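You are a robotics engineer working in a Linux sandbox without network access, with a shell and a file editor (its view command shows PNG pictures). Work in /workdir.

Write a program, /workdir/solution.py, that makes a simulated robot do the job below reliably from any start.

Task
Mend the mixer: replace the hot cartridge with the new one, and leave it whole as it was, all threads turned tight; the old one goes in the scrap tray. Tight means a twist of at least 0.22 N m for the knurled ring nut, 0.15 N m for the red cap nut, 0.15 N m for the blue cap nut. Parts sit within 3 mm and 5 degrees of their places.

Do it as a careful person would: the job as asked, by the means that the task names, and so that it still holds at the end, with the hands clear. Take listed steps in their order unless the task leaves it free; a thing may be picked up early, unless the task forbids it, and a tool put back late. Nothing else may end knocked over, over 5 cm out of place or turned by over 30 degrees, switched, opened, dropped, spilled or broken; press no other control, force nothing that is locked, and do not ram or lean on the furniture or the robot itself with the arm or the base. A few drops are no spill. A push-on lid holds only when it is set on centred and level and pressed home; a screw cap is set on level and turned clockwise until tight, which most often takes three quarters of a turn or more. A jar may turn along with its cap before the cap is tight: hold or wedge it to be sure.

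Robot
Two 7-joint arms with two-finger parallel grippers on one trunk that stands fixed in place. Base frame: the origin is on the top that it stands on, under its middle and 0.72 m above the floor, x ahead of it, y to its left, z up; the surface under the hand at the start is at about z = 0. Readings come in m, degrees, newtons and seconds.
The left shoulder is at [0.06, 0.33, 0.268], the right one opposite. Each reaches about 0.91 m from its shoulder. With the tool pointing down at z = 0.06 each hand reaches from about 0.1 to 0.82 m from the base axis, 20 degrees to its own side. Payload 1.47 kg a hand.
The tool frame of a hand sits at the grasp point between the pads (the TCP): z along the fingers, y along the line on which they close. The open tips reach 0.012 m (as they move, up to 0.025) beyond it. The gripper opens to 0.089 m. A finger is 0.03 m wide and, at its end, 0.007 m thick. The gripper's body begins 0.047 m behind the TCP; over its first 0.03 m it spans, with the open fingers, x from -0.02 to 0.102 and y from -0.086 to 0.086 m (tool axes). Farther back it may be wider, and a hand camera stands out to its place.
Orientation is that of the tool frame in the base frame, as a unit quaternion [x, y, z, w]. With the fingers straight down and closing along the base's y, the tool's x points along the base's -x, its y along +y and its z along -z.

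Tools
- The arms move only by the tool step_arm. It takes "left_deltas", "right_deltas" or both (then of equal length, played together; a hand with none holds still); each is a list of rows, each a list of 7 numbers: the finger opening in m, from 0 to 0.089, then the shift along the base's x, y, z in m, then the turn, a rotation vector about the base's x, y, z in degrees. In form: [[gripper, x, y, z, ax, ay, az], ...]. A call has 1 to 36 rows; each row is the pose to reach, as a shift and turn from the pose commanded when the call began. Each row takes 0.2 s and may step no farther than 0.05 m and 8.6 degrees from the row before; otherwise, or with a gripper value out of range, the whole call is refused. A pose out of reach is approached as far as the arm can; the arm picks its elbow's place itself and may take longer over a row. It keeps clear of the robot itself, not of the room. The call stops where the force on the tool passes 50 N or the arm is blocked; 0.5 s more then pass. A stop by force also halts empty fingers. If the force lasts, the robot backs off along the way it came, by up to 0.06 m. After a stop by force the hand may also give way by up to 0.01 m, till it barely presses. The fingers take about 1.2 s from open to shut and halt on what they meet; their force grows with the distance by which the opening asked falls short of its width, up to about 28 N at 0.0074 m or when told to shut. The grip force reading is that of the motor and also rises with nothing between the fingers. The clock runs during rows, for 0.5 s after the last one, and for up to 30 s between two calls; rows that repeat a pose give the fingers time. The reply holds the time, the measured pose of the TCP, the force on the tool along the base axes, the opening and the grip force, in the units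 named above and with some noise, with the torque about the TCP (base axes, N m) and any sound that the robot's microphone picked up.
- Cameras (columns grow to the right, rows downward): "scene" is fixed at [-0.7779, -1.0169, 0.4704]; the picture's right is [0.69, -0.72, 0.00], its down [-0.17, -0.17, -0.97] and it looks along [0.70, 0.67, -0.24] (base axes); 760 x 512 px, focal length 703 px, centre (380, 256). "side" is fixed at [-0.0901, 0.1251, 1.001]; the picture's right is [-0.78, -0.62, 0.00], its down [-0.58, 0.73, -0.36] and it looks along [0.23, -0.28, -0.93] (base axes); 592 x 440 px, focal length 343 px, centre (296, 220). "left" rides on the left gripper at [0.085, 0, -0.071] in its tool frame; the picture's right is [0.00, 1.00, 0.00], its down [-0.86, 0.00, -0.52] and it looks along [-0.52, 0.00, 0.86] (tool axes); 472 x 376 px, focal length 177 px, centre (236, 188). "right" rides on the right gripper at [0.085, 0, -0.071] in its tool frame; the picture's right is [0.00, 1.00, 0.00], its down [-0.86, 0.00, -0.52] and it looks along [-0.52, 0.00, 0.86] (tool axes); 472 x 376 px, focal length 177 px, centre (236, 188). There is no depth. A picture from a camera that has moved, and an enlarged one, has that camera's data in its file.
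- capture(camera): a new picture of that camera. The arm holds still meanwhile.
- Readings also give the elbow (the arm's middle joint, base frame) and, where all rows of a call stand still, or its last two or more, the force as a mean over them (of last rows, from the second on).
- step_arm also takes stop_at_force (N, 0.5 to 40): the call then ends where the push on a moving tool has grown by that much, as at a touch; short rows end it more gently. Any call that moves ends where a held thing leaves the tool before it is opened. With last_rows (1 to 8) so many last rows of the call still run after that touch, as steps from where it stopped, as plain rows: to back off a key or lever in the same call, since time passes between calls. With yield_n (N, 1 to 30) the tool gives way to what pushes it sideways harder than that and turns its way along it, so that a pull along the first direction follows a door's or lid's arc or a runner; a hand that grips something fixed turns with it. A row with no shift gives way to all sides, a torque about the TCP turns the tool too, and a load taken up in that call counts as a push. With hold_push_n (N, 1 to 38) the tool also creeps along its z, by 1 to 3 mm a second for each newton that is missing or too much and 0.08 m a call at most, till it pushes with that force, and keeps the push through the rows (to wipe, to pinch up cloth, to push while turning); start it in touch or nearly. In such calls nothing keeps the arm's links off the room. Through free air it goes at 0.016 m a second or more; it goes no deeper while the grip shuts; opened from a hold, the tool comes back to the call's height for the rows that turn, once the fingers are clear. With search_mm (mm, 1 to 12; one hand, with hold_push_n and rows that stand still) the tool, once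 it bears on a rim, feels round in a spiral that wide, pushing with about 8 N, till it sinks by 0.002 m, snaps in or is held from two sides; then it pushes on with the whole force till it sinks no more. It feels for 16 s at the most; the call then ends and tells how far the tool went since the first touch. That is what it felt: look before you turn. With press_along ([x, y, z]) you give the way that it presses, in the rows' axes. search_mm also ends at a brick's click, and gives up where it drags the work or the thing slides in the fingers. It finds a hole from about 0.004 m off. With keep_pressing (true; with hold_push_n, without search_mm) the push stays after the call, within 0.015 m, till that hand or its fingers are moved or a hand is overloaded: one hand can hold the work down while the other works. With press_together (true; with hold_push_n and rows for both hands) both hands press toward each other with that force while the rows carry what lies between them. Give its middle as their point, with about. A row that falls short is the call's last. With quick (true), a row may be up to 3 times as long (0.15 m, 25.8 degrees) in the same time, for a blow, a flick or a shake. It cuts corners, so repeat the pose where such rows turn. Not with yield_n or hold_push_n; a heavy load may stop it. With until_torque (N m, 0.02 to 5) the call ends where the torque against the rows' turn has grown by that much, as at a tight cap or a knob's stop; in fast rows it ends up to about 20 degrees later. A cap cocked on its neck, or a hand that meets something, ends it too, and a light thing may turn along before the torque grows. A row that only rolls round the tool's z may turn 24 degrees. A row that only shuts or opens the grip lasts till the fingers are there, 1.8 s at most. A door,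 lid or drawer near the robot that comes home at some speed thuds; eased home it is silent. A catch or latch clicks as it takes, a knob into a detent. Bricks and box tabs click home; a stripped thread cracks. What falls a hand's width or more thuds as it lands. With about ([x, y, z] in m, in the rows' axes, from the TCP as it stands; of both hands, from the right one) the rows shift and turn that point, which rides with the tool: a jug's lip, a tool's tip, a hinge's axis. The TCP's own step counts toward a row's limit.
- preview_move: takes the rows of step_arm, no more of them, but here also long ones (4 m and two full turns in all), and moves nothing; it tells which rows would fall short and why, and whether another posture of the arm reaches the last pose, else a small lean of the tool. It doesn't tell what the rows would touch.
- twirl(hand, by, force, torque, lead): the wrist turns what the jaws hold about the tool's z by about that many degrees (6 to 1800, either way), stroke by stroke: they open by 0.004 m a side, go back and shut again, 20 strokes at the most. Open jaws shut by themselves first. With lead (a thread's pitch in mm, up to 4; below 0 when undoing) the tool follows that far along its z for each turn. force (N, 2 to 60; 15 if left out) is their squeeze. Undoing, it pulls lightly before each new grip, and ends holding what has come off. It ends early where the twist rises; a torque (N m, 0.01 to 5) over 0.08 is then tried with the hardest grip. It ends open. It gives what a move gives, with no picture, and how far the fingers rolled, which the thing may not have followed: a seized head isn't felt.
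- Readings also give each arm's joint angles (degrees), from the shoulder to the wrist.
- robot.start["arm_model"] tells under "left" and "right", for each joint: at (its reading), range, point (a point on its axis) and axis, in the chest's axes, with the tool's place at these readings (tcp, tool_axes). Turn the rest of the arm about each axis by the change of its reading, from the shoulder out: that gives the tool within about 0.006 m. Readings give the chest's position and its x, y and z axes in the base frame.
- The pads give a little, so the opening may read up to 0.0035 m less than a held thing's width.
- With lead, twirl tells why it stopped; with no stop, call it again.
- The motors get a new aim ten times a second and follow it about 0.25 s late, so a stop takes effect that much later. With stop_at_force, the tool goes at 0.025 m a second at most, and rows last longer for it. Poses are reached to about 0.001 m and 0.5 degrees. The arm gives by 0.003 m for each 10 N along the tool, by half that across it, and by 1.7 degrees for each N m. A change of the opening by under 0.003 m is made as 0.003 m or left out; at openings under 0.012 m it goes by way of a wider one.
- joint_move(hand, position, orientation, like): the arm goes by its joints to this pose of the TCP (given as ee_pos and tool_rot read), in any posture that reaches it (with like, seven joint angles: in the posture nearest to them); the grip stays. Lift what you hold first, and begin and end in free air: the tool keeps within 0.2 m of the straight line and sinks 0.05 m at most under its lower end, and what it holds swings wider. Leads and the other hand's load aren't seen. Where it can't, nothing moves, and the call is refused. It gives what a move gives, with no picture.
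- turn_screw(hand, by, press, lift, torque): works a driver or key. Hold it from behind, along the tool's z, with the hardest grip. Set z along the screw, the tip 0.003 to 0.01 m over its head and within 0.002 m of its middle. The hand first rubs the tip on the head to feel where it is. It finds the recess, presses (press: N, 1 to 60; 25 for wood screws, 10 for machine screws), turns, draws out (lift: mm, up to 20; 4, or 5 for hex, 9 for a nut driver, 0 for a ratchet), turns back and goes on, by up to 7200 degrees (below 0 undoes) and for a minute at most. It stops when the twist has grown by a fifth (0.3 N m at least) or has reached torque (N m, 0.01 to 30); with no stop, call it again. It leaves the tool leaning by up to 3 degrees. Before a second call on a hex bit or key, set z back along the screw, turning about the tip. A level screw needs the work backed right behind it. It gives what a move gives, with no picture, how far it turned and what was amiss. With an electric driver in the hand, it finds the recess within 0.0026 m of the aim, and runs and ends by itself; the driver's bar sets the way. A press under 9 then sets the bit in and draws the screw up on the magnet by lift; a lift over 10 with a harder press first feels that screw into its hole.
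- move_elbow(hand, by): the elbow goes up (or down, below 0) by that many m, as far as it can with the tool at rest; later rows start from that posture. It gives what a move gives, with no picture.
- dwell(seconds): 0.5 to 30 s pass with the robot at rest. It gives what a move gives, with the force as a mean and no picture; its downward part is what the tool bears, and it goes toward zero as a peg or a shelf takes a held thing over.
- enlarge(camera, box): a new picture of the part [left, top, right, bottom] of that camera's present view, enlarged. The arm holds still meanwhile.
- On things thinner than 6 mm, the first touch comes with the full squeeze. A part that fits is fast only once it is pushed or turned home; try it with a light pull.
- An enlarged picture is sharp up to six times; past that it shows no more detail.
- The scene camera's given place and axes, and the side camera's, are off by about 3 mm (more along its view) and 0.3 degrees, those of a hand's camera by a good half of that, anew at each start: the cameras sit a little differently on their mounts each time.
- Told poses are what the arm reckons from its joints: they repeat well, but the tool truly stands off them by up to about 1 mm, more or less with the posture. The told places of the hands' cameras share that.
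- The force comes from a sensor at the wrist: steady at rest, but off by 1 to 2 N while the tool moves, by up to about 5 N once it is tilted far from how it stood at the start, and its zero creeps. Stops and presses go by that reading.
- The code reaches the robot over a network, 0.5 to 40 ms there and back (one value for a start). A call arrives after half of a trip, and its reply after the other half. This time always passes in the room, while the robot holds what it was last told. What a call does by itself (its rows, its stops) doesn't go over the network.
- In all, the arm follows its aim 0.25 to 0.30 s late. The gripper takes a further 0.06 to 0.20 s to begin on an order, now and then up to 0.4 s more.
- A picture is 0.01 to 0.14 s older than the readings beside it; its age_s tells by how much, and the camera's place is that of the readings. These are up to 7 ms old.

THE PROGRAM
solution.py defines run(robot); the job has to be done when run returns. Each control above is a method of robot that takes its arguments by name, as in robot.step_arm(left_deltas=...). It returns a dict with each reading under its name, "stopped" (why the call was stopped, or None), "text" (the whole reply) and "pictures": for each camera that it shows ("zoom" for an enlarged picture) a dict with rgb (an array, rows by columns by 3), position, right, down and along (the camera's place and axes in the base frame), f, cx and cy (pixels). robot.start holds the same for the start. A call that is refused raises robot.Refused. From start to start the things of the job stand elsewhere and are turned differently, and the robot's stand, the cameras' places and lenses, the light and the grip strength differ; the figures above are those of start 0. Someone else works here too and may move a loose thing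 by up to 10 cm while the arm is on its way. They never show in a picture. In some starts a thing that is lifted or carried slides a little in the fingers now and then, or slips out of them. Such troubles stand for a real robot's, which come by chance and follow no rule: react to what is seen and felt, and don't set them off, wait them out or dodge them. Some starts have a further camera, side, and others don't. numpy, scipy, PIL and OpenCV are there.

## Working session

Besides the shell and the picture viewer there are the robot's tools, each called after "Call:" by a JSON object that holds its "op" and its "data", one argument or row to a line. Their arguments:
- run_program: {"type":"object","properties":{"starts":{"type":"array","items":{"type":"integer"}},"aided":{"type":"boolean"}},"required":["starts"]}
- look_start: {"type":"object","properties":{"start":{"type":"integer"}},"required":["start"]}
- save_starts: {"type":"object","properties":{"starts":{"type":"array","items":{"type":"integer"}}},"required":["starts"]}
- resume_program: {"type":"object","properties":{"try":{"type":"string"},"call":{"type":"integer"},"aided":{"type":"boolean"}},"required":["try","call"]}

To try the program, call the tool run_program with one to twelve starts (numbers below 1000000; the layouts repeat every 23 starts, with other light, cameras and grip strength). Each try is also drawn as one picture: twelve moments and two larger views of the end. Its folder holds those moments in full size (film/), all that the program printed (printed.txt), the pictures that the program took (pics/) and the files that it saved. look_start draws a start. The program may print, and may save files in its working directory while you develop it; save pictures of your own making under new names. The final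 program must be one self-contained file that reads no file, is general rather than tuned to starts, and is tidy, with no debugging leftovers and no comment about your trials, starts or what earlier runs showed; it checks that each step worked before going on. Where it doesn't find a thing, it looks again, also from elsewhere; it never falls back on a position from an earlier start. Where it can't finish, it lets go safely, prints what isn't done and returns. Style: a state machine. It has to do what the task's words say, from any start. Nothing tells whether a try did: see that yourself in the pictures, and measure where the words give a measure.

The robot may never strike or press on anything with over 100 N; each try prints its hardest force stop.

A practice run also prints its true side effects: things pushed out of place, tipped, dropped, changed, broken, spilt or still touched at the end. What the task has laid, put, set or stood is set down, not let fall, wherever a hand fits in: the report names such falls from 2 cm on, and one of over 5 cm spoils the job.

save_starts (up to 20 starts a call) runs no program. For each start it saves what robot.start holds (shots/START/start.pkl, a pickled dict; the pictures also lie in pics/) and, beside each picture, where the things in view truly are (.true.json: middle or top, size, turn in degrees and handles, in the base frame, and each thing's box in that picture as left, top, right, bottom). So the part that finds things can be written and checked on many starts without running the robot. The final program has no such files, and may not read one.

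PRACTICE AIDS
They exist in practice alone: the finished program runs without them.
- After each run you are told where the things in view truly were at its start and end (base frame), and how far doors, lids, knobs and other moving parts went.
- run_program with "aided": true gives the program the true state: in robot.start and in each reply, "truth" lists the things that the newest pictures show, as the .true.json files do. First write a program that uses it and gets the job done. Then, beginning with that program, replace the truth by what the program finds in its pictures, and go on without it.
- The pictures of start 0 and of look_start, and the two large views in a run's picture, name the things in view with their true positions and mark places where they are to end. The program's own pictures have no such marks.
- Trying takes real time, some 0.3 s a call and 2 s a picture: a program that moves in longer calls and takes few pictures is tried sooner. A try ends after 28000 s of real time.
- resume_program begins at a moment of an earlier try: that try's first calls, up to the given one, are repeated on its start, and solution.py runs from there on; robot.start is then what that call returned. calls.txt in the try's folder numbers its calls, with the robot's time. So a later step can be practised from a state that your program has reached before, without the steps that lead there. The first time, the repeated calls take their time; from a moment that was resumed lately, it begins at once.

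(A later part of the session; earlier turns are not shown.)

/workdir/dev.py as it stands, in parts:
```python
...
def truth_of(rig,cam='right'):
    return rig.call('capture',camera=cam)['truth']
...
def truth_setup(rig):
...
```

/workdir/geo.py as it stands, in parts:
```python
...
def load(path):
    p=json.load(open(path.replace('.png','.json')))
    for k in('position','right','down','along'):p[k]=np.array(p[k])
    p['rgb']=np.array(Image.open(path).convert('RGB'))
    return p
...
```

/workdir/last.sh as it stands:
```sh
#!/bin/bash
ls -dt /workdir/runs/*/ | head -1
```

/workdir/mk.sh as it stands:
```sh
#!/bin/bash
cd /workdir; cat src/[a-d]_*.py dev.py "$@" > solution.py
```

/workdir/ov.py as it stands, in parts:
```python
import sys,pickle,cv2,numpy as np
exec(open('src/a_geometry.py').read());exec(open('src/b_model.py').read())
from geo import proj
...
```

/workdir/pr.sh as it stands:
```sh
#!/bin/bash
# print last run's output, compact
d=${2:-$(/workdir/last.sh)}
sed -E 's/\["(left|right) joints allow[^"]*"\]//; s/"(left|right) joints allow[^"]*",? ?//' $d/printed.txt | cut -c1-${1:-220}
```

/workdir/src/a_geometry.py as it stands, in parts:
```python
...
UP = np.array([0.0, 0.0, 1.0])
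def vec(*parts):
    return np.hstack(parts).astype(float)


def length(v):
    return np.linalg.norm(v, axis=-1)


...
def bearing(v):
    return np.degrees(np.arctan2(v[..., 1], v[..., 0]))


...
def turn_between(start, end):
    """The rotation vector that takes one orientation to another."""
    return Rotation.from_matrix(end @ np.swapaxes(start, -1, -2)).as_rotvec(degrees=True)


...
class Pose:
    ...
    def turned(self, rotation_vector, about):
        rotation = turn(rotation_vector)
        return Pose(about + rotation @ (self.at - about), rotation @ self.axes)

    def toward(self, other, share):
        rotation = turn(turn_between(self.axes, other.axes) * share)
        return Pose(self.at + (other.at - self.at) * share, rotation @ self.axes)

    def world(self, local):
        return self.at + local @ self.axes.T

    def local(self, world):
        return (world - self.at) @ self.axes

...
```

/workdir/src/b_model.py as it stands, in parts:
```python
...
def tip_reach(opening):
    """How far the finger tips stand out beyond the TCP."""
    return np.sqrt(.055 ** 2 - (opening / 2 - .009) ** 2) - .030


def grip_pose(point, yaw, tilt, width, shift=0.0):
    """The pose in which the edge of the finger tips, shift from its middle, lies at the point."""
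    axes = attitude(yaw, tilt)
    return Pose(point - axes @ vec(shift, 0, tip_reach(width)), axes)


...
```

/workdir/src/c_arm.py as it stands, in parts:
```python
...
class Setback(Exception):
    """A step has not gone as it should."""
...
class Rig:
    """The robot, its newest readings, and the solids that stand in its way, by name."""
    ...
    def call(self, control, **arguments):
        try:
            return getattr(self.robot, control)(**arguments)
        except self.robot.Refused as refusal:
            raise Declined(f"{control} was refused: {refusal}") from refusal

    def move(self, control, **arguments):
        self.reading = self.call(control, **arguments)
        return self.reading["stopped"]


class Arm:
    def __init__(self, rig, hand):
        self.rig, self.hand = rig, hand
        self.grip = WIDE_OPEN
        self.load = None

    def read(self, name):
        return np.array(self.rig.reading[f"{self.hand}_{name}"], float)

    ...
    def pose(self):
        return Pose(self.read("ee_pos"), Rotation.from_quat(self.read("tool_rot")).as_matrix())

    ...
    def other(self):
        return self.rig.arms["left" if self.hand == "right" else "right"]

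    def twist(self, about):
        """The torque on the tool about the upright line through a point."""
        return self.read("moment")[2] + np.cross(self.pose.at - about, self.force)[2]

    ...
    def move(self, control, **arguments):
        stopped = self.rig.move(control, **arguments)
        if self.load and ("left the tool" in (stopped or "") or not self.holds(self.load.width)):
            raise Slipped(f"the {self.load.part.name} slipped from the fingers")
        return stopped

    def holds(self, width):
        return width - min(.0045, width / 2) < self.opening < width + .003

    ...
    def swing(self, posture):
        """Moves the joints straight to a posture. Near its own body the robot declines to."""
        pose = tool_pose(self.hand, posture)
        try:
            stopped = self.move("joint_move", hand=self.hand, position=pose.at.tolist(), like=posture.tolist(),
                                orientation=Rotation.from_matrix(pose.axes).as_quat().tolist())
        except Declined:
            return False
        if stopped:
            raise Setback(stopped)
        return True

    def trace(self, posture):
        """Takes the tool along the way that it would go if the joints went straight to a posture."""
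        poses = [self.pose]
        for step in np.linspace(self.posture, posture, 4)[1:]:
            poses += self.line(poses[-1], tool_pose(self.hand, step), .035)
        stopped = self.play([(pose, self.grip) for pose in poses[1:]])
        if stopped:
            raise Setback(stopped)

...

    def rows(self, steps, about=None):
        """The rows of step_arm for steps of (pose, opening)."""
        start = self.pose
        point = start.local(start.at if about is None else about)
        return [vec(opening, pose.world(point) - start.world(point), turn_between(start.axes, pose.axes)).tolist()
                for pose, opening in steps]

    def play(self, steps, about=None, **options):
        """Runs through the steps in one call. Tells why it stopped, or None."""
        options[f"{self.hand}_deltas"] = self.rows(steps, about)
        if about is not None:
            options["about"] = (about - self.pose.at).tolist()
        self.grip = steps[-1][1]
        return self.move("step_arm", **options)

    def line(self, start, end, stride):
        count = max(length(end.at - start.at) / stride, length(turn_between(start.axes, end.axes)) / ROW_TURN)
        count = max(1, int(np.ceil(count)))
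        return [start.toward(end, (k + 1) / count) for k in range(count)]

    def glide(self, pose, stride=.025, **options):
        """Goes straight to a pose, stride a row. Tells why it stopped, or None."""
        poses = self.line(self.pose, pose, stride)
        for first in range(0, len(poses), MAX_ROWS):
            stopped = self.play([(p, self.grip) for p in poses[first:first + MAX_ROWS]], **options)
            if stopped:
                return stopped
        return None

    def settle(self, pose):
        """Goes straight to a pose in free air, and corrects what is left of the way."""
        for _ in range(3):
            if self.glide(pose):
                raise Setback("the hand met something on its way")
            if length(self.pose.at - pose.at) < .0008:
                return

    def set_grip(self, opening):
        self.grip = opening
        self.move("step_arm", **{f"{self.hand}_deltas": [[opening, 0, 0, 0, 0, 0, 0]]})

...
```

```bash
cd /workdir && tail -4 runs/019_start2/calls.txt && cat > e3.py <<'E'
def arc(a,V,z,w,y0,y1,tilt,g,step=8.4):
    n=int(np.ceil(abs(y1-y0)/step))
    return [(grip_pose(V+UP*z,y,tilt,w),g) for y in np.linspace(y0,y1,n+1)[1:]]
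def cap_truth(rig):
    for t in truth_of(rig):
        if t['name'] in('red cap nut','tap lever') and t['centre'][1]>.15: print('   T',t['name'],t['centre'],t['yaw'],t['tilt'])
def run(robot):
    rig=Rig(robot);mixer,T=truth_setup(rig);V=mixer.at+vec(-.001,0,0);a=rig.arms['right'];a.grip=0
    w=.024;z=.1045;tilt=18
    P=lambda y,zz=z:grip_pose(V+UP*zz,y,tilt,w)
    a.glide(P(-95,z+.02));a.glide(P(-35,z+.02));a.settle(P(-35,z+.012))
    a.glide(P(-35,z-.01),.002,stop_at_force=3);cap_truth(rig)
    for k in range(22):
        a.play([(P(-35),0)]+arc(a,V,z,w,-35,-95,tilt,0)+[(P(-95),0)]*2,about=V+UP*z,until_torque=.12)
        print('TW',k,a.twist(V),bearing(a.pose.axes[:,0]))
        if k<3 or k%4==0: cap_truth(rig)
        if rig.reading['stopped']: break
        a.play([(P(-95),w+.008)]+arc(a,V,z,w,-95,-35,tilt,w+.008),about=V+UP*z)
    cap_truth(rig)
    y=bearing(a.pose.axes[:,0])
    a.set_grip(w+.008);a.settle(P(-35));a.set_grip(0)
    rig.move('dwell',seconds=.5);print('TW0',a.twist(V))
    for k in range(12):
        a.play([(P(-35-5*(k+1)),0)]*3,about=V+UP*z)
        print('TW',k,a.twist(V),bearing(a.pose.axes[:,0]));cap_truth(rig)
E
./mk.sh e3.py
```

```text
69 164.8 s step_arm
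70 166.0 s step_arm
71 167.4 s step_arm
72 167.4 s capture
```

Call:
{"op": "resume_program", "data": {
  "try": "019_start2",
  "call": 71,
  "aided": true
}}

```text
start 2: the program ran to its end; ended at 193 s after 36 calls; force stops 0; side effects: mx cap hot is still touched; picture: runs/020_start2/film.png
truly, at the start (base frame, m): new cartridge middle [0.223, 0.264, 0.039], turned -115.0 degrees; chrome shroud middle [0.065, 0.225, 0.062], turned -90.0 degrees; tap lever middle [0.043, 0.225, 0.089], turned -90.0 degrees; chrome shroud middle [0.065, 0.075, 0.062], turned -90.0 degrees; tap lever middle [0.043, 0.075, 0.089], turned -90.0 degrees; red cap nut middle [0.065, 0.225, 0.106], turned -90.0 degrees; blue cap nut middle [0.065, 0.075, 0.106], turned -90.0 degrees; scrap top [0.235, -0.15, 0.004], turned -90.0 degrees; leaflet middle [0.38, 0.167, 0.133], turned -88.0 degrees; scrap tray middle [0.235, -0.15, 0.015], turned -90.0 degrees
truly, at the end (base frame, m): new cartridge middle [0.223, 0.264, 0.039], turned -115.0 degrees; chrome shroud middle [0.065, 0.225, 0.062], turned -90.0 degrees; tap lever middle [0.043, 0.225, 0.089], turned -90.0 degrees; chrome shroud middle [0.065, 0.075, 0.062], turned -90.0 degrees; tap lever middle [0.043, 0.075, 0.089], turned -90.0 degrees; red cap nut middle [0.065, 0.225, 0.11], turned -28.0 degrees; blue cap nut middle [0.065, 0.075, 0.106], turned -90.0 degrees; scrap top [0.235, -0.15, 0.004], turned -90.0 degrees; leaflet middle [0.38, 0.167, 0.133], turned -88.0 degrees; scrap tray middle [0.235, -0.15, 0.015], turned -90.0 degrees
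280856
   T tap lever [0.043, 0.225, 0.089] -90.0 0
   T red cap nut [0.065, 0.225, 0.11] 14.0 0
  #19 step_3 r t=183.3 p=[0.0681, 0.2187, 0.1283] F=[-2.8, -5.6, 2.0] Mz=0.04 o=0.0228 g=28.2 q=[110, 16, -24, 121, 32, 35, 117]   
TW 3 -0.0005999999999998715 -55.02193910372053
   T tap lever [0.043, 0.225, 0.089] -90.0 0
   T red cap nut [0.065, 0.225, 0.11] 10.0 0
  #21 step_3 r t=184.5 p=[0.0677, 0.2183, 0.1282] F=[-2.6, -4.3, 2.2] Mz=0.03 o=0.0228 g=28.1 q=[112, 15, -25, 122, 31, 33, 123]   
TW 4 -0.003329999999999937 -59.90947929097446
   T tap lever [0.043, 0.225, 0.089] -90.0 0
   T red cap nut [0.065, 0.225, 0.11] 6.0 0
  #23 step_3 r t=185.7 p=[0.0669, 0.2179, 0.1282] F=[-2.4, -4.3, 1.7] Mz=0.04 o=0.0228 g=28.1 q=[114, 15, -27, 123, 29, 31, 131]   
TW 5 0.010490000000000083 -65.20360557501414
   T tap lever [0.043, 0.225, 0.089] -90.0 0
   T red cap nut [0.065, 0.225, 0.11] 1.0 0
  #25 step_3 r t=186.9 p=[0.0665, 0.2177, 0.1282] F=[-3.4, -5.7, 2.8] Mz=0.07 o=0.0228 g=27.2 q=[116, 15, -28, 124, 28, 29, 137]   
TW 6 0.030930000000000082 -69.61719147528558
   T tap lever [0.043, 0.225, 0.089] -90.0 0
   T red cap nut [0.065, 0.225, 0.11] -4.0 0
  #27 step_3 r t=188.2 p=[0.0658, 0.2177, 0.1282] F=[-3.6, -6.5, 2.7] Mz=0.07 o=0.0228 g=28.0 q=[118, 14, -29, 124, 26, 28, 144]   
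TW 7 0.03202000000000013 -74.96192634828769
   T tap lever [0.043, 0.225, 0.089] -90.0 0
   T red cap nut [0.065, 0.225, 0.11] -9.0 0
  #29 step_3 r t=189.4 p=[0.0653, 0.2173, 0.1282] F=[-4.0, -3.6, 1.8] Mz=0.04 o=0.0228 g=27.9 q=[120, 14, -31, 125, 24, 26, 151]   
TW 8 0.0045200000000000795 -80.06392287388904
   T tap lever [0.043, 0.225, 0.089] -90.0 0
   T red cap nut [0.065, 0.225, 0.11] -13.0 0
  #31 step_3 r t=190.6 p=[0.0644, 0.2173, 0.1281] F=[-3.9, -3.6, 1.9] Mz=0.07 o=0.0228 g=27.7 q=[122, 15, -33, 125, 21, 26, 159]   
TW 9 0.03853000000000008 -85.30603036756531
   T tap lever [0.043, 0.225, 0.089] -90.0 0
   T red cap nut [0.065, 0.225, 0.11] -19.0 0
  #33 step_3 r t=191.8 p=[0.0639, 0.217, 0.1281] F=[-4.4, -4.1, 2.1] Mz=0.09 o=0.0228 g=27.9 q=[127, 16, -38, 125, 21, 26, 164]   
TW 10 0.0552100000000001 -89.41121534169642
   T tap lever [0.043, 0.225, 0.089] -90.0 0
   T red cap nut [0.065, 0.225, 0.11] -23.0 0
  #35 step_3 r t=193.1 p=[0.0631, 0.2172, 0.128] F=[-4.1, -6.4, 3.4] Mz=0.05 o=0.0228 g=28.1 q=[130, 16, -40, 125, 19, 26, 172]   
TW 11 0.0237800000000001 -95.24973014400908
   T tap lever [0.043, 0.225, 0.089] -90.0 0
   T red cap nut [0.065, 0.225, 0.11] -28.0 0
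```

```bash
cd /workdir; ./pr.sh 330 | sed 's/ q=\[[^]]*\]//; s/; the commanded pose.*//' | grep -v 'step_9'
```

```text
  #1 step_1 r t=168.2 p=[0.0622, 0.2173, 0.1481] F=[0.3, 0.1, -0.3] Mz=0.03 o=0.0228 g=27.3   
  #2 step_8 r t=170.5 p=[0.0711, 0.2205, 0.148] F=[-0.1, -0.2, -0.7] Mz=0.0 o=0.0228 g=28.2   
  #3 step_1 r t=171.3 p=[0.0709, 0.2204, 0.1403] F=[0.0, -0.2, -0.7] Mz=0.02 o=0.0228 g=27.4   
  #4 step_12 r t=173.0 p=[0.0702, 0.2209, 0.1341] F=[-0.2, -0.3, -0.3] Mz=0.01 o=0.0228 g=27.5 {'stop_at_force': 3} stopped in row 6 (right hand): the force on the tool changed by as much as was asked
   T tap lever [0.043, 0.225, 0.089] -90.0 0
   T red cap nut [0.066, 0.225, 0.115] 30.0 0
  #6 step_11 r t=174.2 p=[0.069, 0.2204, 0.1291] F=[-0.5, -0.2, 0.1] Mz=-0.02 o=0.0228 g=28.1 {'until_torque': 0.12} stopped in row 3 (right hand): the torque grew by the amount asked
TW 0 -0.023299999999999984 -38.61251886258781
   T tap lever [0.043, 0.225, 0.089] -90.0 0
   T red cap nut [0.065, 0.225, 0.11] 27.0 0
   T tap lever [0.043, 0.225, 0.089] -90.0 0
   T red cap nut [0.065, 0.225, 0.11] 27.0 0
  #9 step_1 r t=175.2 p=[0.0691, 0.2203, 0.129] F=[0.0, -0.3, -0.5] Mz=0.01 o=0.0316 g=0.0   
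  #10 step_1 r t=176.0 p=[0.07, 0.2207, 0.1283] F=[-0.6, -0.8, -1.1] Mz=-0.03 o=0.0316 g=0.0   
  #11 step_1 r t=177.4 p=[0.07, 0.2206, 0.1285] F=[-0.9, -1.8, -0.4] Mz=-0.01 o=0.0228 g=28.7   
  #12 dwell r t=178.4 p=[0.07, 0.2206, 0.1285] F=[-1.1, -2.1, -0.3] Mz=-0.01 o=0.0228 g=28.0   
TW0 -0.02744
  #13 step_3 r t=179.6 p=[0.0697, 0.2198, 0.1286] F=[-1.9, -3.4, 0.0] Mz=0.01 o=0.0228 g=27.6   
TW 0 -0.01925999999999995 -39.91208925639672
   T tap lever [0.043, 0.225, 0.089] -90.0 0
   T red cap nut [0.065, 0.225, 0.11] 23.0 0
  #15 step_3 r t=180.8 p=[0.0693, 0.2193, 0.1285] F=[-2.4, -4.6, 2.0] Mz=0.03 o=0.0228 g=28.4   
TW 1 -0.008059999999999956 -45.1444579156888
   T tap lever [0.043, 0.225, 0.089] -90.0 0
   T red cap nut [0.065, 0.225, 0.11] 19.0 0
  #17 step_3 r t=182.1 p=[0.0684, 0.2192, 0.1285] F=[-2.4, -3.9, 1.8] Mz=0.05 o=0.0224 g=28.0   
TW 2 0.018920000000000065 -49.769846285280856
   T tap lever [0.043, 0.225, 0.089] -90.0 0
   T red cap nut [0.065, 0.225, 0.11] 14.0 0
  #19 step_3 r t=183.3 p=[0.0681, 0.2187, 0.1283] F=[-2.8, -5.6, 2.0] Mz=0.04 o=0.0228 g=28.2   
TW 3 -0.0005999999999998715 -55.02193910372053
   T tap lever [0.043, 0.225, 0.089] -90.0 0
   T red cap nut [0.065, 0.225, 0.11] 10.0 0
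  #21 step_3 r t=184.5 p=[0.0677, 0.2183, 0.1282] F=[-2.6, -4.3, 2.2] Mz=0.03 o=0.0228 g=28.1   
TW 4 -0.003329999999999937 -59.90947929097446
   T tap lever [0.043, 0.225, 0.089] -90.0 0
   T red cap nut [0.065, 0.225, 0.11] 6.0 0
  #23 step_3 r t=185.7 p=[0.0669, 0.2179, 0.1282] F=[-2.4, -4.3, 1.7] Mz=0.04 o=0.0228 g=28.1   
TW 5 0.010490000000000083 -65.20360557501414
   T tap lever [0.043, 0.225, 0.089] -90.0 0
   T red cap nut [0.065, 0.225, 0.11] 1.0 0
  #25 step_3 r t=186.9 p=[0.0665, 0.2177, 0.1282] F=[-3.4, -5.7, 2.8] Mz=0.07 o=0.0228 g=27.2   
TW 6 0.030930000000000082 -69.61719147528558
   T tap lever [0.043, 0.225, 0.089] -90.0 0
   T red cap nut [0.065, 0.225, 0.11] -4.0 0
  #27 step_3 r t=188.2 p=[0.0658, 0.2177, 0.1282] F=[-3.6, -6.5, 2.7] Mz=0.07 o=0.0228 g=28.0   
TW 7 0.03202000000000013 -74.96192634828769
   T tap lever [0.043, 0.225, 0.089] -90.0 0
   T red cap nut [0.065, 0.225, 0.11] -9.0 0
  #29 step_3 r t=189.4 p=[0.0653, 0.2173, 0.1282] F=[-4.0, -3.6, 1.8] Mz=0.04 o=0.0228 g=27.9   
TW 8 0.0045200000000000795 -80.06392287388904
   T tap lever [0.043, 0.225, 0.089] -90.0 0
   T red cap nut [0.065, 0.225, 0.11] -13.0 0
  #31 step_3 r t=190.6 p=[0.0644, 0.2173, 0.1281] F=[-3.9, -3.6, 1.9] Mz=0.07 o=0.0228 g=27.7   
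TW 9 0.03853000000000008 -85.30603036756531
   T tap lever [0.043, 0.225, 0.089] -90.0 0
   T red cap nut [0.065, 0.225, 0.11] -19.0 0
  #33 step_3 r t=191.8 p=[0.0639, 0.217, 0.1281] F=[-4.4, -4.1, 2.1] Mz=0.09 o=0.0228 g=27.9   
TW 10 0.0552100000000001 -89.41121534169642
   T tap lever [0.043, 0.225, 0.089] -90.0 0
   T red cap nut [0.065, 0.225, 0.11] -23.0 0
  #35 step_3 r t=193.1 p=[0.0631, 0.2172, 0.128] F=[-4.1, -6.4, 3.4] Mz=0.05 o=0.0228 g=28.1   
TW 11 0.0237800000000001 -95.24973014400908
   T tap lever [0.043, 0.225, 0.089] -90.0 0
   T red cap nut [0.065, 0.225, 0.11] -28.0 0
```

```bash
cd /workdir && tail -3 runs/020_start2/calls.txt && cat > e3.py <<'E'
def sweep(a,start,T,y0,y1,g,step=8.4):
    n=int(np.ceil(abs(y1-y0)/step))
    return [(start.turned(UP*y,T),g) for y in np.linspace(y0,y1,n+1)[1:]]
def cap_truth(rig):
    for t in truth_of(rig):
        if t['name'] in('red cap nut','tap lever') and t['centre'][1]>.15: print('   T',t['name'],t['centre'],t['yaw'],t['tilt'],end='')
    print()
def run(robot):
    rig=Rig(robot);mixer,T=truth_setup(rig);V=mixer.at+vec(-.0005,0,0);a=rig.arms['right'];a.grip=0
    w=.024;z=.1045;tilt=18
    P=lambda y,zz=z:grip_pose(V+UP*zz,y,tilt,w)
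    tip=lambda:a.pose.world(UP*tip_reach(w))
    a.set_grip(w+.008)
    for k in range(22):
        a.glide(P(-35))
        s=a.pose;t=tip()
        a.play([(s,0)]+sweep(a,s,t,0,-60,0)+[(s.turned(UP*-60,t),0)]*2,about=t,until_torque=.15)
        print('TW',k,round(a.twist(V),3),round(bearing(a.pose.axes[:,0])))
        if k<3 or k%4==0: cap_truth(rig)
        if rig.reading['stopped']: break
        a.set_grip(w+.008)
    cap_truth(rig)
    a.set_grip(w+.008);a.settle(P(-35));rig.move('dwell',seconds=.5);print('TW free',a.twist(V));a.set_grip(0)
    rig.move('dwell',seconds=.5);print('TW0',a.twist(V))
    for k in range(12):
        s=a.pose;t=tip()
        a.play([(s.turned(UP*-5,t),0)]*4,about=t)
        print('TW',k,round(a.twist(V),3),round(bearing(a.pose.axes[:,0])),end='');cap_truth(rig)
E
./mk.sh e3.py
```

```text
105 191.9 s capture
106 193.1 s step_arm
107 193.1 s capture
```

Call:
{"op": "resume_program", "data": {
  "try": "020_start2",
  "call": 106,
  "aided": true
}}

```text
start 2: the program ran to its end; ended at 247 s after 45 calls; force stops 0; side effects: mx cap hot is still touched; picture: runs/021_start2/film.png
truly, at the start (base frame, m): new cartridge middle [0.223, 0.264, 0.039], turned -115.0 degrees; chrome shroud middle [0.065, 0.225, 0.062], turned -90.0 degrees; tap lever middle [0.043, 0.225, 0.089], turned -90.0 degrees; chrome shroud middle [0.065, 0.075, 0.062], turned -90.0 degrees; tap lever middle [0.043, 0.075, 0.089], turned -90.0 degrees; red cap nut middle [0.065, 0.225, 0.106], turned -90.0 degrees; blue cap nut middle [0.065, 0.075, 0.106], turned -90.0 degrees; scrap top [0.235, -0.15, 0.004], turned -90.0 degrees; leaflet middle [0.38, 0.167, 0.133], turned -88.0 degrees; scrap tray middle [0.235, -0.15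, 0.015], turned -90.0 degrees
truly, at the end (base frame, m): new cartridge middle [0.223, 0.264, 0.039], turned -115.0 degrees; chrome shroud middle [0.065, 0.225, 0.062], turned -90.0 degrees; tap lever middle [0.043, 0.225, 0.089], turned -90.0 degrees; chrome shroud middle [0.065, 0.075, 0.062], turned -90.0 degrees; tap lever middle [0.043, 0.075, 0.089], turned -90.0 degrees; red cap nut middle [0.065, 0.225, 0.109], turned 132.0 degrees; blue cap nut middle [0.065, 0.075, 0.106], turned -90.0 degrees; scrap top [0.235, -0.15, 0.004], turned -90.0 degrees; leaflet middle [0.38, 0.167, 0.133], turned -88.0 degrees; scrap tray middle [0.235, -0.15, 0.015], turned -90.0 degrees
 -37, 117, 39, 42, 103]   
TW 1 0.035 -45   T tap lever [0.043, 0.225, 0.089] -90.0 0   T red cap nut [0.065, 0.225, 0.109] -179.0 0
  #26 step_4 r t=233.8 p=[0.0689, 0.2188, 0.128] F=[-1.5, -1.5, -0.5] Mz=0.02 o=0.024 g=28.1 q=[122, 19, -38, 119, 38, 40, 108]   
TW 2 0.004 -50   T tap lever [0.043, 0.225, 0.089] -90.0 0   T red cap nut [0.065, 0.225, 0.109] 176.0 0
  #28 step_4 r t=235.2 p=[0.0681, 0.2183, 0.1278] F=[-1.3, -1.4, -0.2] Mz=0.05 o=0.024 g=27.7 q=[123, 18, -38, 120, 38, 37, 114]   
TW 3 0.036 -55   T tap lever [0.043, 0.225, 0.089] -90.0 0   T red cap nut [0.065, 0.225, 0.109] 171.0 0
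  #30 step_4 r t=236.6 p=[0.0677, 0.2179, 0.1279] F=[-1.4, -1.5, -0.3] Mz=0.06 o=0.024 g=27.9 q=[125, 18, -39, 121, 37, 35, 120]   
TW 4 0.045 -60   T tap lever [0.043, 0.225, 0.089] -90.0 0   T red cap nut [0.065, 0.225, 0.109] 166.0 0
  #32 step_4 r t=238.1 p=[0.0671, 0.2175, 0.128] F=[-2.5, -2.7, 0.4] Mz=0.08 o=0.024 g=27.7 q=[129, 18, -42, 122, 37, 34, 125]   
TW 5 0.054 -65   T tap lever [0.043, 0.225, 0.089] -90.0 0   T red cap nut [0.065, 0.225, 0.109] 161.0 0
  #34 step_4 r t=239.5 p=[0.0663, 0.2173, 0.1277] F=[-2.9, -2.3, -0.3] Mz=0.07 o=0.024 g=28.3 q=[131, 18, -44, 123, 36, 32, 131]   
TW 6 0.044 -70   T tap lever [0.043, 0.225, 0.089] -90.0 0   T red cap nut [0.065, 0.225, 0.109] 156.0 0
  #36 step_4 r t=240.9 p=[0.0658, 0.2171, 0.1279] F=[-2.7, -1.3, -0.4] Mz=0.07 o=0.024 g=27.7 q=[133, 18, -45, 124, 35, 30, 138]   
TW 7 0.047 -75   T tap lever [0.043, 0.225, 0.089] -90.0 0   T red cap nut [0.065, 0.225, 0.109] 151.0 0
  #38 step_4 r t=242.3 p=[0.0649, 0.2171, 0.1278] F=[-2.5, -1.6, -0.4] Mz=0.05 o=0.024 g=27.9 q=[136, 18, -47, 124, 33, 29, 145]   
TW 8 0.03 -80   T tap lever [0.043, 0.225, 0.089] -90.0 0   T red cap nut [0.065, 0.225, 0.109] 146.0 0
  #40 step_4 r t=243.8 p=[0.0643, 0.2168, 0.1277] F=[-2.7, -1.8, -0.3] Mz=0.07 o=0.024 g=27.7 q=[138, 19, -49, 124, 32, 28, 151]   
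TW 9 0.048 -85   T tap lever [0.043, 0.225, 0.089] -90.0 0   T red cap nut [0.065, 0.225, 0.109] 142.0 0
  #42 step_4 r t=245.2 p=[0.0636, 0.2168, 0.1277] F=[-2.9, -1.6, -0.2] Mz=0.07 o=0.024 g=27.6 q=[140, 20, -51, 124, 31, 28, 158]   
TW 10 0.048 -90   T tap lever [0.043, 0.225, 0.089] -90.0 0   T red cap nut [0.065, 0.225, 0.109] 137.0 0
  #44 step_4 r t=246.6 p=[0.0629, 0.217, 0.1277] F=[-3.3, -1.4, -0.2] Mz=0.04 o=0.024 g=28.0 q=[143, 21, -54, 124, 30, 28, 165]   
TW 11 0.016 -95   T tap lever [0.043, 0.225, 0.089] -90.0 0   T red cap nut [0.065, 0.225, 0.109] 132.0 0
```

```bash
cd /workdir; ./pr.sh 330 | sed 's/ q=\[[^]]*\]//; s/; the commanded pose.*//' | grep -v 'step_[189] '
```

```text
  #3 step_11 r t=202.3 p=[0.0628, 0.2134, 0.1266] F=[-4.9, -6.7, 1.4] Mz=0.09 o=0.0236 g=28.2 {'until_torque': 0.15}  
TW 0 0.045 -95
   T tap lever [0.043, 0.225, 0.089] -90.0 0   T red cap nut [0.065, 0.225, 0.109] -101.0 0
  #7 step_11 r t=209.7 p=[0.0632, 0.217, 0.1283] F=[-6.8, -9.0, 3.5] Mz=0.11 o=0.0228 g=27.6 {'until_torque': 0.15}  
TW 1 0.067 -95
   T tap lever [0.043, 0.225, 0.089] -90.0 0   T red cap nut [0.065, 0.225, 0.109] -161.0 0
  #11 step_11 r t=217.6 p=[0.063, 0.2174, 0.1281] F=[-6.1, -8.4, 2.1] Mz=0.1 o=0.0236 g=28.4 {'until_torque': 0.15}  
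TW 2 0.066 -95
   T tap lever [0.043, 0.225, 0.089] -90.0 0   T red cap nut [0.065, 0.225, 0.109] 164.0 0
  #15 step_11 r t=224.1 p=[0.0708, 0.2171, 0.1279] F=[-1.1, -1.4, -0.1] Mz=0.01 o=0.0232 g=28.1 {'until_torque': 0.15} stopped in row 4 (right hand): the torque grew by the amount asked
TW 3 -0.008 -50
   T tap lever [0.043, 0.225, 0.089] -90.0 0   T red cap nut [0.065, 0.225, 0.109] -169.0 0
  #18 step_2 r t=226.3 p=[0.0713, 0.2209, 0.128] F=[-0.2, -0.3, -0.8] Mz=0.01 o=0.032 g=0.2   
  #19 dwell r t=227.4 p=[0.0711, 0.2209, 0.1282] F=[0.0, -0.2, -0.5] Mz=0.01 o=0.032 g=0.1   
TW free 0.00868
  #21 dwell r t=229.6 p=[0.0705, 0.2202, 0.1279] F=[-1.3, -2.8, 0.0] Mz=0.03 o=0.024 g=28.0   
TW0 0.006960000000000063
  #22 step_4 r t=231.0 p=[0.0702, 0.2198, 0.128] F=[-0.9, -1.7, -0.3] Mz=0.02 o=0.024 g=28.0   
TW 0 0.006 -40   T tap lever [0.043, 0.225, 0.089] -90.0 0   T red cap nut [0.065, 0.225, 0.109] -174.0 0
  #24 step_4 r t=232.4 p=[0.0698, 0.2193, 0.128] F=[-2.0, -2.5, -0.1] Mz=0.06 o=0.024 g=27.8   
TW 1 0.035 -45   T tap lever [0.043, 0.225, 0.089] -90.0 0   T red cap nut [0.065, 0.225, 0.109] -179.0 0
  #26 step_4 r t=233.8 p=[0.0689, 0.2188, 0.128] F=[-1.5, -1.5, -0.5] Mz=0.02 o=0.024 g=28.1   
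TW 2 0.004 -50   T tap lever [0.043, 0.225, 0.089] -90.0 0   T red cap nut [0.065, 0.225, 0.109] 176.0 0
  #28 step_4 r t=235.2 p=[0.0681, 0.2183, 0.1278] F=[-1.3, -1.4, -0.2] Mz=0.05 o=0.024 g=27.7   
TW 3 0.036 -55   T tap lever [0.043, 0.225, 0.089] -90.0 0   T red cap nut [0.065, 0.225, 0.109] 171.0 0
  #30 step_4 r t=236.6 p=[0.0677, 0.2179, 0.1279] F=[-1.4, -1.5, -0.3] Mz=0.06 o=0.024 g=27.9   
TW 4 0.045 -60   T tap lever [0.043, 0.225, 0.089] -90.0 0   T red cap nut [0.065, 0.225, 0.109] 166.0 0
  #32 step_4 r t=238.1 p=[0.0671, 0.2175, 0.128] F=[-2.5, -2.7, 0.4] Mz=0.08 o=0.024 g=27.7   
TW 5 0.054 -65   T tap lever [0.043, 0.225, 0.089] -90.0 0   T red cap nut [0.065, 0.225, 0.109] 161.0 0
  #34 step_4 r t=239.5 p=[0.0663, 0.2173, 0.1277] F=[-2.9, -2.3, -0.3] Mz=0.07 o=0.024 g=28.3   
TW 6 0.044 -70   T tap lever [0.043, 0.225, 0.089] -90.0 0   T red cap nut [0.065, 0.225, 0.109] 156.0 0
  #36 step_4 r t=240.9 p=[0.0658, 0.2171, 0.1279] F=[-2.7, -1.3, -0.4] Mz=0.07 o=0.024 g=27.7   
TW 7 0.047 -75   T tap lever [0.043, 0.225, 0.089] -90.0 0   T red cap nut [0.065, 0.225, 0.109] 151.0 0
  #38 step_4 r t=242.3 p=[0.0649, 0.2171, 0.1278] F=[-2.5, -1.6, -0.4] Mz=0.05 o=0.024 g=27.9   
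TW 8 0.03 -80   T tap lever [0.043, 0.225, 0.089] -90.0 0   T red cap nut [0.065, 0.225, 0.109] 146.0 0
  #40 step_4 r t=243.8 p=[0.0643, 0.2168, 0.1277] F=[-2.7, -1.8, -0.3] Mz=0.07 o=0.024 g=27.7   
TW 9 0.048 -85   T tap lever [0.043, 0.225, 0.089] -90.0 0   T red cap nut [0.065, 0.225, 0.109] 142.0 0
  #42 step_4 r t=245.2 p=[0.0636, 0.2168, 0.1277] F=[-2.9, -1.6, -0.2] Mz=0.07 o=0.024 g=27.6   
TW 10 0.048 -90   T tap lever [0.043, 0.225, 0.089] -90.0 0   T red cap nut [0.065, 0.225, 0.109] 137.0 0
  #44 step_4 r t=246.6 p=[0.0629, 0.217, 0.1277] F=[-3.3, -1.4, -0.2] Mz=0.04 o=0.024 g=28.0   
TW 11 0.016 -95   T tap lever [0.043, 0.225, 0.089] -90.0 0   T red cap nut [0.065, 0.225, 0.109] 132.0 0
```

```bash
cd /workdir && ./pr.sh 330 | sed 's/; the commanded pose.*//' | grep -v '   T ' | head -24
```

```text
  #1 step_1 r t=194.8 p=[0.0617, 0.2182, 0.1264] F=[0.3, 0.1, -0.2] Mz=0.03 o=0.0316 g=0.1 q=[153, 28, -63, 124, 36, 29, 175]   
  #2 step_9 r t=197.3 p=[0.0742, 0.2189, 0.1271] F=[-0.1, -0.2, -0.5] Mz=0.01 o=0.0316 g=0.1 q=[120, 21, -39, 115, 41, 46, 90]   
  #3 step_11 r t=202.3 p=[0.0628, 0.2134, 0.1266] F=[-4.9, -6.7, 1.4] Mz=0.09 o=0.0236 g=28.2 q=[147, 22, -57, 125, 34, 29, 161] {'until_torque': 0.15}  
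TW 0 0.045 -95
  #5 step_1 r t=204.0 p=[0.0628, 0.2134, 0.1266] F=[0.3, 0.0, 0.0] Mz=0.02 o=0.0316 g=0.1 q=[147, 22, -57, 125, 34, 29, 161]   
  #6 step_8 r t=206.2 p=[0.0736, 0.223, 0.1285] F=[-2.3, -1.8, 0.5] Mz=0.01 o=0.0324 g=1.2 q=[117, 21, -36, 114, 41, 47, 91]   
  #7 step_11 r t=209.7 p=[0.0632, 0.217, 0.1283] F=[-6.8, -9.0, 3.5] Mz=0.11 o=0.0228 g=27.6 q=[145, 22, -56, 124, 34, 29, 161] {'until_torque': 0.15}  
TW 1 0.067 -95
  #9 step_1 r t=211.4 p=[0.0632, 0.217, 0.1283] F=[0.5, 0.1, -0.3] Mz=0.03 o=0.0316 g=0.0 q=[145, 22, -56, 124, 34, 29, 161]   
  #10 step_8 r t=213.6 p=[0.074, 0.2228, 0.1281] F=[-2.5, -1.8, -0.3] Mz=0.01 o=0.032 g=1.5 q=[116, 21, -35, 114, 40, 46, 91]   
  #11 step_11 r t=217.6 p=[0.063, 0.2174, 0.1281] F=[-6.1, -8.4, 2.1] Mz=0.1 o=0.0236 g=28.4 q=[145, 22, -56, 124, 33, 29, 162] {'until_torque': 0.15}  
TW 2 0.066 -95
  #13 step_1 r t=219.2 p=[0.0629, 0.2175, 0.128] F=[0.5, 0.0, -0.2] Mz=0.03 o=0.0324 g=0.1 q=[145, 22, -56, 124, 33, 28, 162]   
  #14 step_8 r t=221.4 p=[0.0751, 0.2223, 0.1284] F=[-1.7, -0.9, -0.2] Mz=-0.02 o=0.0328 g=0.1 q=[116, 20, -34, 115, 40, 46, 92]   
  #15 step_11 r t=224.1 p=[0.0708, 0.2171, 0.1279] F=[-1.1, -1.4, -0.1] Mz=0.01 o=0.0232 g=28.1 q=[122, 19, -38, 119, 40, 40, 106] {'until_torque': 0.15} stopped in row 4 (right hand): the torque grew by the amount asked
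TW 3 -0.008 -50
  #17 step_1 r t=225.4 p=[0.0708, 0.2171, 0.1278] F=[0.0, -0.1, -0.3] Mz=0.01 o=0.032 g=0.0 q=[122, 19, -38, 119, 40, 41, 105]   
  #18 step_2 r t=226.3 p=[0.0713, 0.2209, 0.128] F=[-0.2, -0.3, -0.8] Mz=0.01 o=0.032 g=0.2 q=[117, 21, -35, 114, 39, 47, 92]   
  #19 dwell r t=227.4 p=[0.0711, 0.2209, 0.1282] F=[0.0, -0.2, -0.5] Mz=0.01 o=0.032 g=0.1 q=[117, 21, -35, 114, 39, 46, 92]   
TW free 0.00868
  #20 step_1 r t=228.6 p=[0.0705, 0.2202, 0.1279] F=[-1.3, -2.8, 0.0] Mz=0.03 o=0.024 g=27.9 q=[117, 21, -35, 114, 39, 47, 92]   
  #21 dwell r t=229.6 p=[0.0705, 0.2202, 0.1279] F=[-1.3, -2.8, 0.0] Mz=0.03 o=0.024 g=28.0 q=[117, 21, -35, 114, 39, 47, 92]   
TW0 0.006960000000000063
  #22 step_4 r t=231.0 p=[0.0702, 0.2198, 0.128] F=[-0.9, -1.7, -0.3] Mz=0.02 o=0.024 g=28.0 q=[118, 20, -36, 116, 39, 44, 98]   
```

```bash
cd /workdir && grep -h -o 'stopped in row.*' runs/0*/printed.txt | sed 's/row [0-9]*/row N/; s/ -\?[0-9.e-]* -\?[0-9.]*$//' | sort | uniq -c | cut -c1-300
python3 - <<'E'
s=open('src/c_arm.py').read()
s=s.replace('''        self.load = None

    def read''','''        self.load = None
        self.aim = self.pose    # the pose last commanded, from which rows count

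    def read''')
s=s.replace('''        except Declined:
            return False
        if stopped:
            raise Setback(stopped)
        return True
''','''        except Declined:
            return False
        self.aim = self.pose if stopped else pose
        if stopped:
            raise Setback(stopped)
        return True
''')
s=s.replace('''        if self.load and ("left the tool" in (stopped or "") or not self.holds(self.load.width)):
            raise''','''        if self.load and ("left the tool" in (stopped or "") or not self.holds(self.load.width)):
            self.aim = self.pose
            raise''')
s=s.replace("poses = [self.pose]\n","poses = [self.aim]\n")
a=s.index('    def rows(');b=s.index('    def line(')
s=s[:a]+'''    def rows(self, steps, about=None):
        """The rows of step_arm for steps of (pose, opening)."""
        start = self.aim
        point = start.local(start.at if about is None else about)
        return [vec(opening, pose.world(point) - start.world(point), turn_between(start.axes, pose.axes)).tolist()
                for pose, opening in steps]

    def play(self, steps, about=None, **options):
        """Runs through the steps in one call. Tells why it stopped, or None."""
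        options[f"{self.hand}_deltas"] = self.rows(steps, about)
        if about is not None:
            options["about"] = (about - self.aim.at).tolist()
        track = [self.aim] + [pose for pose, _ in steps]
        stopped = self.move("step_arm", **options)
        self.aim, self.grip = steps[-1]
        if stopped and "row's line" in stopped:
            track = [a.toward(b, share) for a, b in zip(track, track[1:]) for share in np.linspace(0, 1, 11)]
            self.aim = min(track, key=self.pose.apart)
        elif stopped or "hold_push_n" in options or self.pose.apart(self.aim) > .012:
            self.aim = self.pose
        return stopped

'''+s[b:]
s=s.replace("poses = self.line(self.pose, pose, stride)","poses = self.line(self.aim, pose, stride)")
a=s.index('    def settle(');b=s.index('    def set_grip(')
s=s[:a]+'''    def go(self, pose):
        """Goes straight to a pose through free air."""
        if self.glide(pose) or self.pose.apart(pose) > .004:
            raise Setback(f"the {self.hand} hand did not get where it was sent")

'''+s[b:]
open('src/c_arm.py','w').write(s)
s=open('src/a_geometry.py').read()
s=s.replace('''    def world(self, local):''','''    def apart(self, other):
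        """How far off another pose is, with a degree counted as a millimetre."""
        return np.hypot(length(other.at - self.at), length(turn_between(self.axes, other.axes)) / 1000)

    def world(self, local):''')
open('src/a_geometry.py','w').write(s)
E
cat > e3.py <<'E'
def arc(V,z,w,y0,y1,tilt,g,step=8.4):
    n=int(np.ceil(abs(y1-y0)/step))
    return [(grip_pose(V+UP*z,y,tilt,w),g) for y in np.linspace(y0,y1,n+1)[1:]]
def cap_truth(rig):
    for t in truth_of(rig):
        if t['name'] in('red cap nut','tap lever') and t['centre'][1]>.15: print('   T',t['name'],t['centre'],t['yaw'],t['tilt'],end='')
    print()
def run(robot):
    rig=Rig(robot);mixer,T=truth_setup(rig);V=mixer.at+vec(-.0007,0,0);a=rig.arms['right'];a.grip=0
    w=.024;z=.1045;tilt=18
    P=lambda y,zz=z:grip_pose(V+UP*zz,y,tilt,w)
    a.glide(P(-95,z+.02));a.glide(P(-75,z+.02));a.glide(P(-75,z+.012))
    a.glide(P(-75,z-.01),.002,stop_at_force=3);cap_truth(rig)
    if a.pose.at[2]>P(-75).at[2]+.003:
        a.play([(a.aim,0)]*3,hold_push_n=8,search_mm=4,press_along=[0,0,-1]);cap_truth(rig)
    a.set_grip(w+.008);cap_truth(rig)
    y=-75
    for k in range(24):
        a.play(arc(V,z,w,y+.01,-35,tilt,w+.008)+[(P(-35),w+.008),(P(-35),0)],about=V+UP*z)
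        st=a.play(arc(V,z,w,-35,-90,tilt,0)+[(P(-90),0)]*2,about=V+UP*z,until_torque=.15)
        y=bearing(a.aim.axes[:,0])
        print('TW',k,round(a.twist(V),3),round(y),end='');cap_truth(rig)
        if st: break
        a.set_grip(w+.008)
    a.set_grip(w+.008);a.play(arc(V,z,w,y+.01,-35,tilt,w+.008));rig.move('dwell',seconds=.5);print('TW free',a.twist(V));a.set_grip(0)
    rig.move('dwell',seconds=.5);print('TW0',a.twist(V))
    for k in range(11):
        a.play([(P(-40-5*k),0)]*4,about=V+UP*z)
        print('TW',k,round(a.twist(V),3),round(bearing(a.pose.axes[:,0])),end='');cap_truth(rig)
E
./mk.sh e3.py
```

```text
      3 stopped in row N (right hand): the force on the tool changed by as much as was asked; the commanded pose now lies on the row's line, as far along as the tool got
      4 stopped in row N (right hand): the force on the tool changed by as much as was asked; the commanded pose now lies on the row's line, as far along as the tool got 
      1 stopped in row N (right hand): the force on the tool changed by as much as was asked; the commanded pose now lies on the row's line, as far along as the tool got 1.3 ["right joints allow a turn about the tool's z of: [80.0, -50.0]", "stopped in row 2 (right hand): the force on the tool chang
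      1 stopped in row N (right hand): the force on the tool changed by as much as was asked; the commanded pose now lies on the row's line, as far along as the tool got 1.7 ["right joints allow a turn about the tool's z of: [160.0, -230.0]", "stopped in row 8 (right hand): the force on the tool cha
      1 stopped in row N (right hand): the force on the tool changed by as much as was asked; the commanded pose now lies on the row's line, as far along as the tool got 2.0 ["right joints allow a turn about the tool's z of: [80.0, -50.0]", "stopped in row 6 (right hand): the force on the tool chang
      1 stopped in row N (right hand): the force on the tool changed by as much as was asked; the commanded pose now lies on the row's line, as far along as the tool got 2.2 [] ["right joints allow a turn about the tool's z of: [40.0, -60.0]", "stopped in row 4 (right hand): the force on the tool ch
      1 stopped in row N (right hand): the force on the tool changed by as much as was asked; the commanded pose now lies on the row's line, as far along as the tool got 2.3 ["right joints allow a turn about the tool's z of: [160.0, -240.0]", "stopped in row 8 (right hand): the force on the tool cha
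      1 stopped in row N (right hand): the force on the tool changed by as much as was asked; the commanded pose now lies on the row's line, as far along as the tool got 3.2 ["right joints allow a turn about the tool's z of: [170.0, -220.0]", "stopped in row 9 (right hand): the force on the tool cha
      1 stopped in row N (right hand): the held thing left the tool; the commanded pose is now the measured one 1.3 ["right joints allow a turn about the tool's z of: [50.0, -290.0]", 'stopped in row 3 (right hand): the held thing left the tool; the commanded pose is now the measured one']
      1 stopped in row N (right hand): the held thing left the tool; the commanded pose is now the measured one 1.3 ["right joints allow a turn about the tool's z of: [60.0, -280.0]", 'stopped in row 3 (right hand): the held thing left the tool; the commanded pose is now the measured one']
      1 stopped in row N (right hand): the held thing left the tool; the commanded pose is now the measured one 1.7 ["right joints allow a turn about the tool's z of: [70.0, -110.0]", 'stopped in row 8 (right hand): the held thing left the tool; the commanded pose is now the measured one']
      1 stopped in row N (right hand): the held thing left the tool; the commanded pose is now the measured one 1.7 ["right joints allow a turn about the tool's z of: [90.0, -100.0]", 'stopped in row 5 (right hand): the held thing left the tool; the commanded pose is now the measured one']
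      1 stopped in row N (right hand): the held thing left the tool; the commanded pose is now the measured one 2.8 ["right joints allow a turn about the tool's z of: [40.0, -130.0]", 'stopped in row 7 (right hand): the held thing left the tool; the commanded pose is now the measured one']
      2 stopped in row N (right hand): the torque grew by the amount asked; the commanded pose is now the measured one 
```

Call:
{"op": "resume_program", "data": {
  "try": "019_start2",
  "call": 71,
  "aided": true
}}

```text
start 2: the program ran to its end; ended at 330 s after 113 calls; force stops 0; side effects: mx cap hot is still touched; picture: runs/022_start2/film.png
truly, at the start (base frame, m): new cartridge middle [0.223, 0.264, 0.039], turned -115.0 degrees; chrome shroud middle [0.065, 0.225, 0.062], turned -90.0 degrees; tap lever middle [0.043, 0.225, 0.089], turned -90.0 degrees; chrome shroud middle [0.065, 0.075, 0.062], turned -90.0 degrees; tap lever middle [0.043, 0.075, 0.089], turned -90.0 degrees; red cap nut middle [0.065, 0.225, 0.106], turned -90.0 degrees; blue cap nut middle [0.065, 0.075, 0.106], turned -90.0 degrees; scrap top [0.235, -0.15, 0.004], turned -90.0 degrees; leaflet middle [0.38, 0.167, 0.133], turned -88.0 degrees; scrap tray middle [0.235, -0.15, 0.015], turned -90.0 degrees
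truly, at the end (base frame, m): new cartridge middle [0.223, 0.264, 0.039], turned -115.0 degrees; chrome shroud middle [0.065, 0.225, 0.062], turned -90.0 degrees; tap lever middle [0.043, 0.225, 0.089], turned -91.0 degrees; chrome shroud middle [0.065, 0.075, 0.062], turned -90.0 degrees; tap lever middle [0.043, 0.075, 0.089], turned -90.0 degrees; red cap nut middle [0.065, 0.225, 0.106], turned -22.0 degrees; blue cap nut middle [0.065, 0.075, 0.106], turned -90.0 degrees; scrap top [0.235, -0.15, 0.004], turned -90.0 degrees; leaflet middle [0.38, 0.167, 0.133], turned -88.0 degrees; scrap tray middle [0.235, -0.15, 0.015], turned -90.0 degrees
7, 29, 40, 104]   
TW 0 0.191 -39   T tap lever [0.043, 0.225, 0.089] -90.0 0   T red cap nut [0.065, 0.225, 0.106] -14.0 0
  #94 step_4 r t=317.2 p=[0.0697, 0.2192, 0.1282] F=[-0.1, -0.4, -0.4] Mz=0.26 o=0.0228 g=28.3 q=[97, 16, -12, 118, 28, 38, 109]   
TW 1 0.257 -44   T tap lever [0.043, 0.225, 0.089] -90.0 0   T red cap nut [0.065, 0.225, 0.106] -19.0 0
  #96 step_4 r t=318.6 p=[0.0688, 0.2188, 0.1282] F=[-0.9, -0.4, -0.4] Mz=0.35 o=0.0228 g=27.7 q=[98, 15, -13, 120, 28, 36, 114]   
TW 2 0.343 -49   T tap lever [0.043, 0.225, 0.089] -91.0 0   T red cap nut [0.065, 0.225, 0.106] -21.0 0
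  #98 step_4 r t=320.0 p=[0.0682, 0.2183, 0.1283] F=[-1.5, -1.5, 0.3] Mz=0.34 o=0.0232 g=27.8 q=[100, 14, -14, 121, 27, 33, 120]   
TW 3 0.324 -54   T tap lever [0.043, 0.225, 0.089] -91.0 0   T red cap nut [0.065, 0.225, 0.106] -22.0 0
  #100 step_4 r t=321.5 p=[0.0677, 0.2179, 0.1281] F=[-1.0, -1.5, 0.3] Mz=0.27 o=0.0236 g=27.8 q=[101, 14, -14, 122, 26, 31, 126]   
TW 4 0.258 -59   T tap lever [0.043, 0.225, 0.089] -91.0 0   T red cap nut [0.065, 0.225, 0.106] -22.0 0
  #102 step_4 r t=322.9 p=[0.0669, 0.2177, 0.1279] F=[-1.3, -1.1, -0.2] Mz=0.18 o=0.024 g=28.0 q=[103, 14, -15, 123, 24, 30, 133]   
TW 5 0.168 -64   T tap lever [0.043, 0.225, 0.089] -91.0 0   T red cap nut [0.065, 0.225, 0.106] -22.0 0
  #104 step_4 r t=324.3 p=[0.0664, 0.2175, 0.1282] F=[-1.1, 0.0, -0.4] Mz=0.16 o=0.024 g=27.8 q=[104, 13, -17, 124, 22, 28, 140]   
TW 6 0.152 -69   T tap lever [0.043, 0.225, 0.089] -91.0 0   T red cap nut [0.065, 0.225, 0.106] -22.0 0
  #106 step_4 r t=325.7 p=[0.0658, 0.2174, 0.1279] F=[-0.9, -0.7, -0.1] Mz=0.13 o=0.0236 g=27.0 q=[106, 13, -18, 125, 20, 27, 147]   
TW 7 0.122 -75   T tap lever [0.043, 0.225, 0.089] -91.0 0   T red cap nut [0.065, 0.225, 0.106] -22.0 0
  #108 step_4 r t=327.1 p=[0.0652, 0.2168, 0.1278] F=[-1.0, -1.4, 0.3] Mz=0.11 o=0.0232 g=27.9 q=[108, 13, -20, 125, 18, 26, 155]   
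TW 8 0.101 -80   T tap lever [0.043, 0.225, 0.089] -91.0 0   T red cap nut [0.065, 0.225, 0.106] -22.0 0
  #110 step_4 r t=328.6 p=[0.0647, 0.2173, 0.128] F=[-1.2, 0.7, -0.3] Mz=0.02 o=0.0228 g=27.9 q=[110, 13, -21, 126, 15, 25, 162]   
TW 9 0.011 -85   T tap lever [0.043, 0.225, 0.089] -91.0 0   T red cap nut [0.065, 0.225, 0.106] -22.0 0
  #112 step_4 r t=330.0 p=[0.0641, 0.217, 0.1279] F=[-1.1, -0.1, 0.1] Mz=0.17 o=0.0228 g=28.4 q=[113, 13, -23, 126, 13, 24, 170]   
TW 10 0.161 -89   T tap lever [0.043, 0.225, 0.089] -91.0 0   T red cap nut [0.065, 0.225, 0.106] -22.0 0
```

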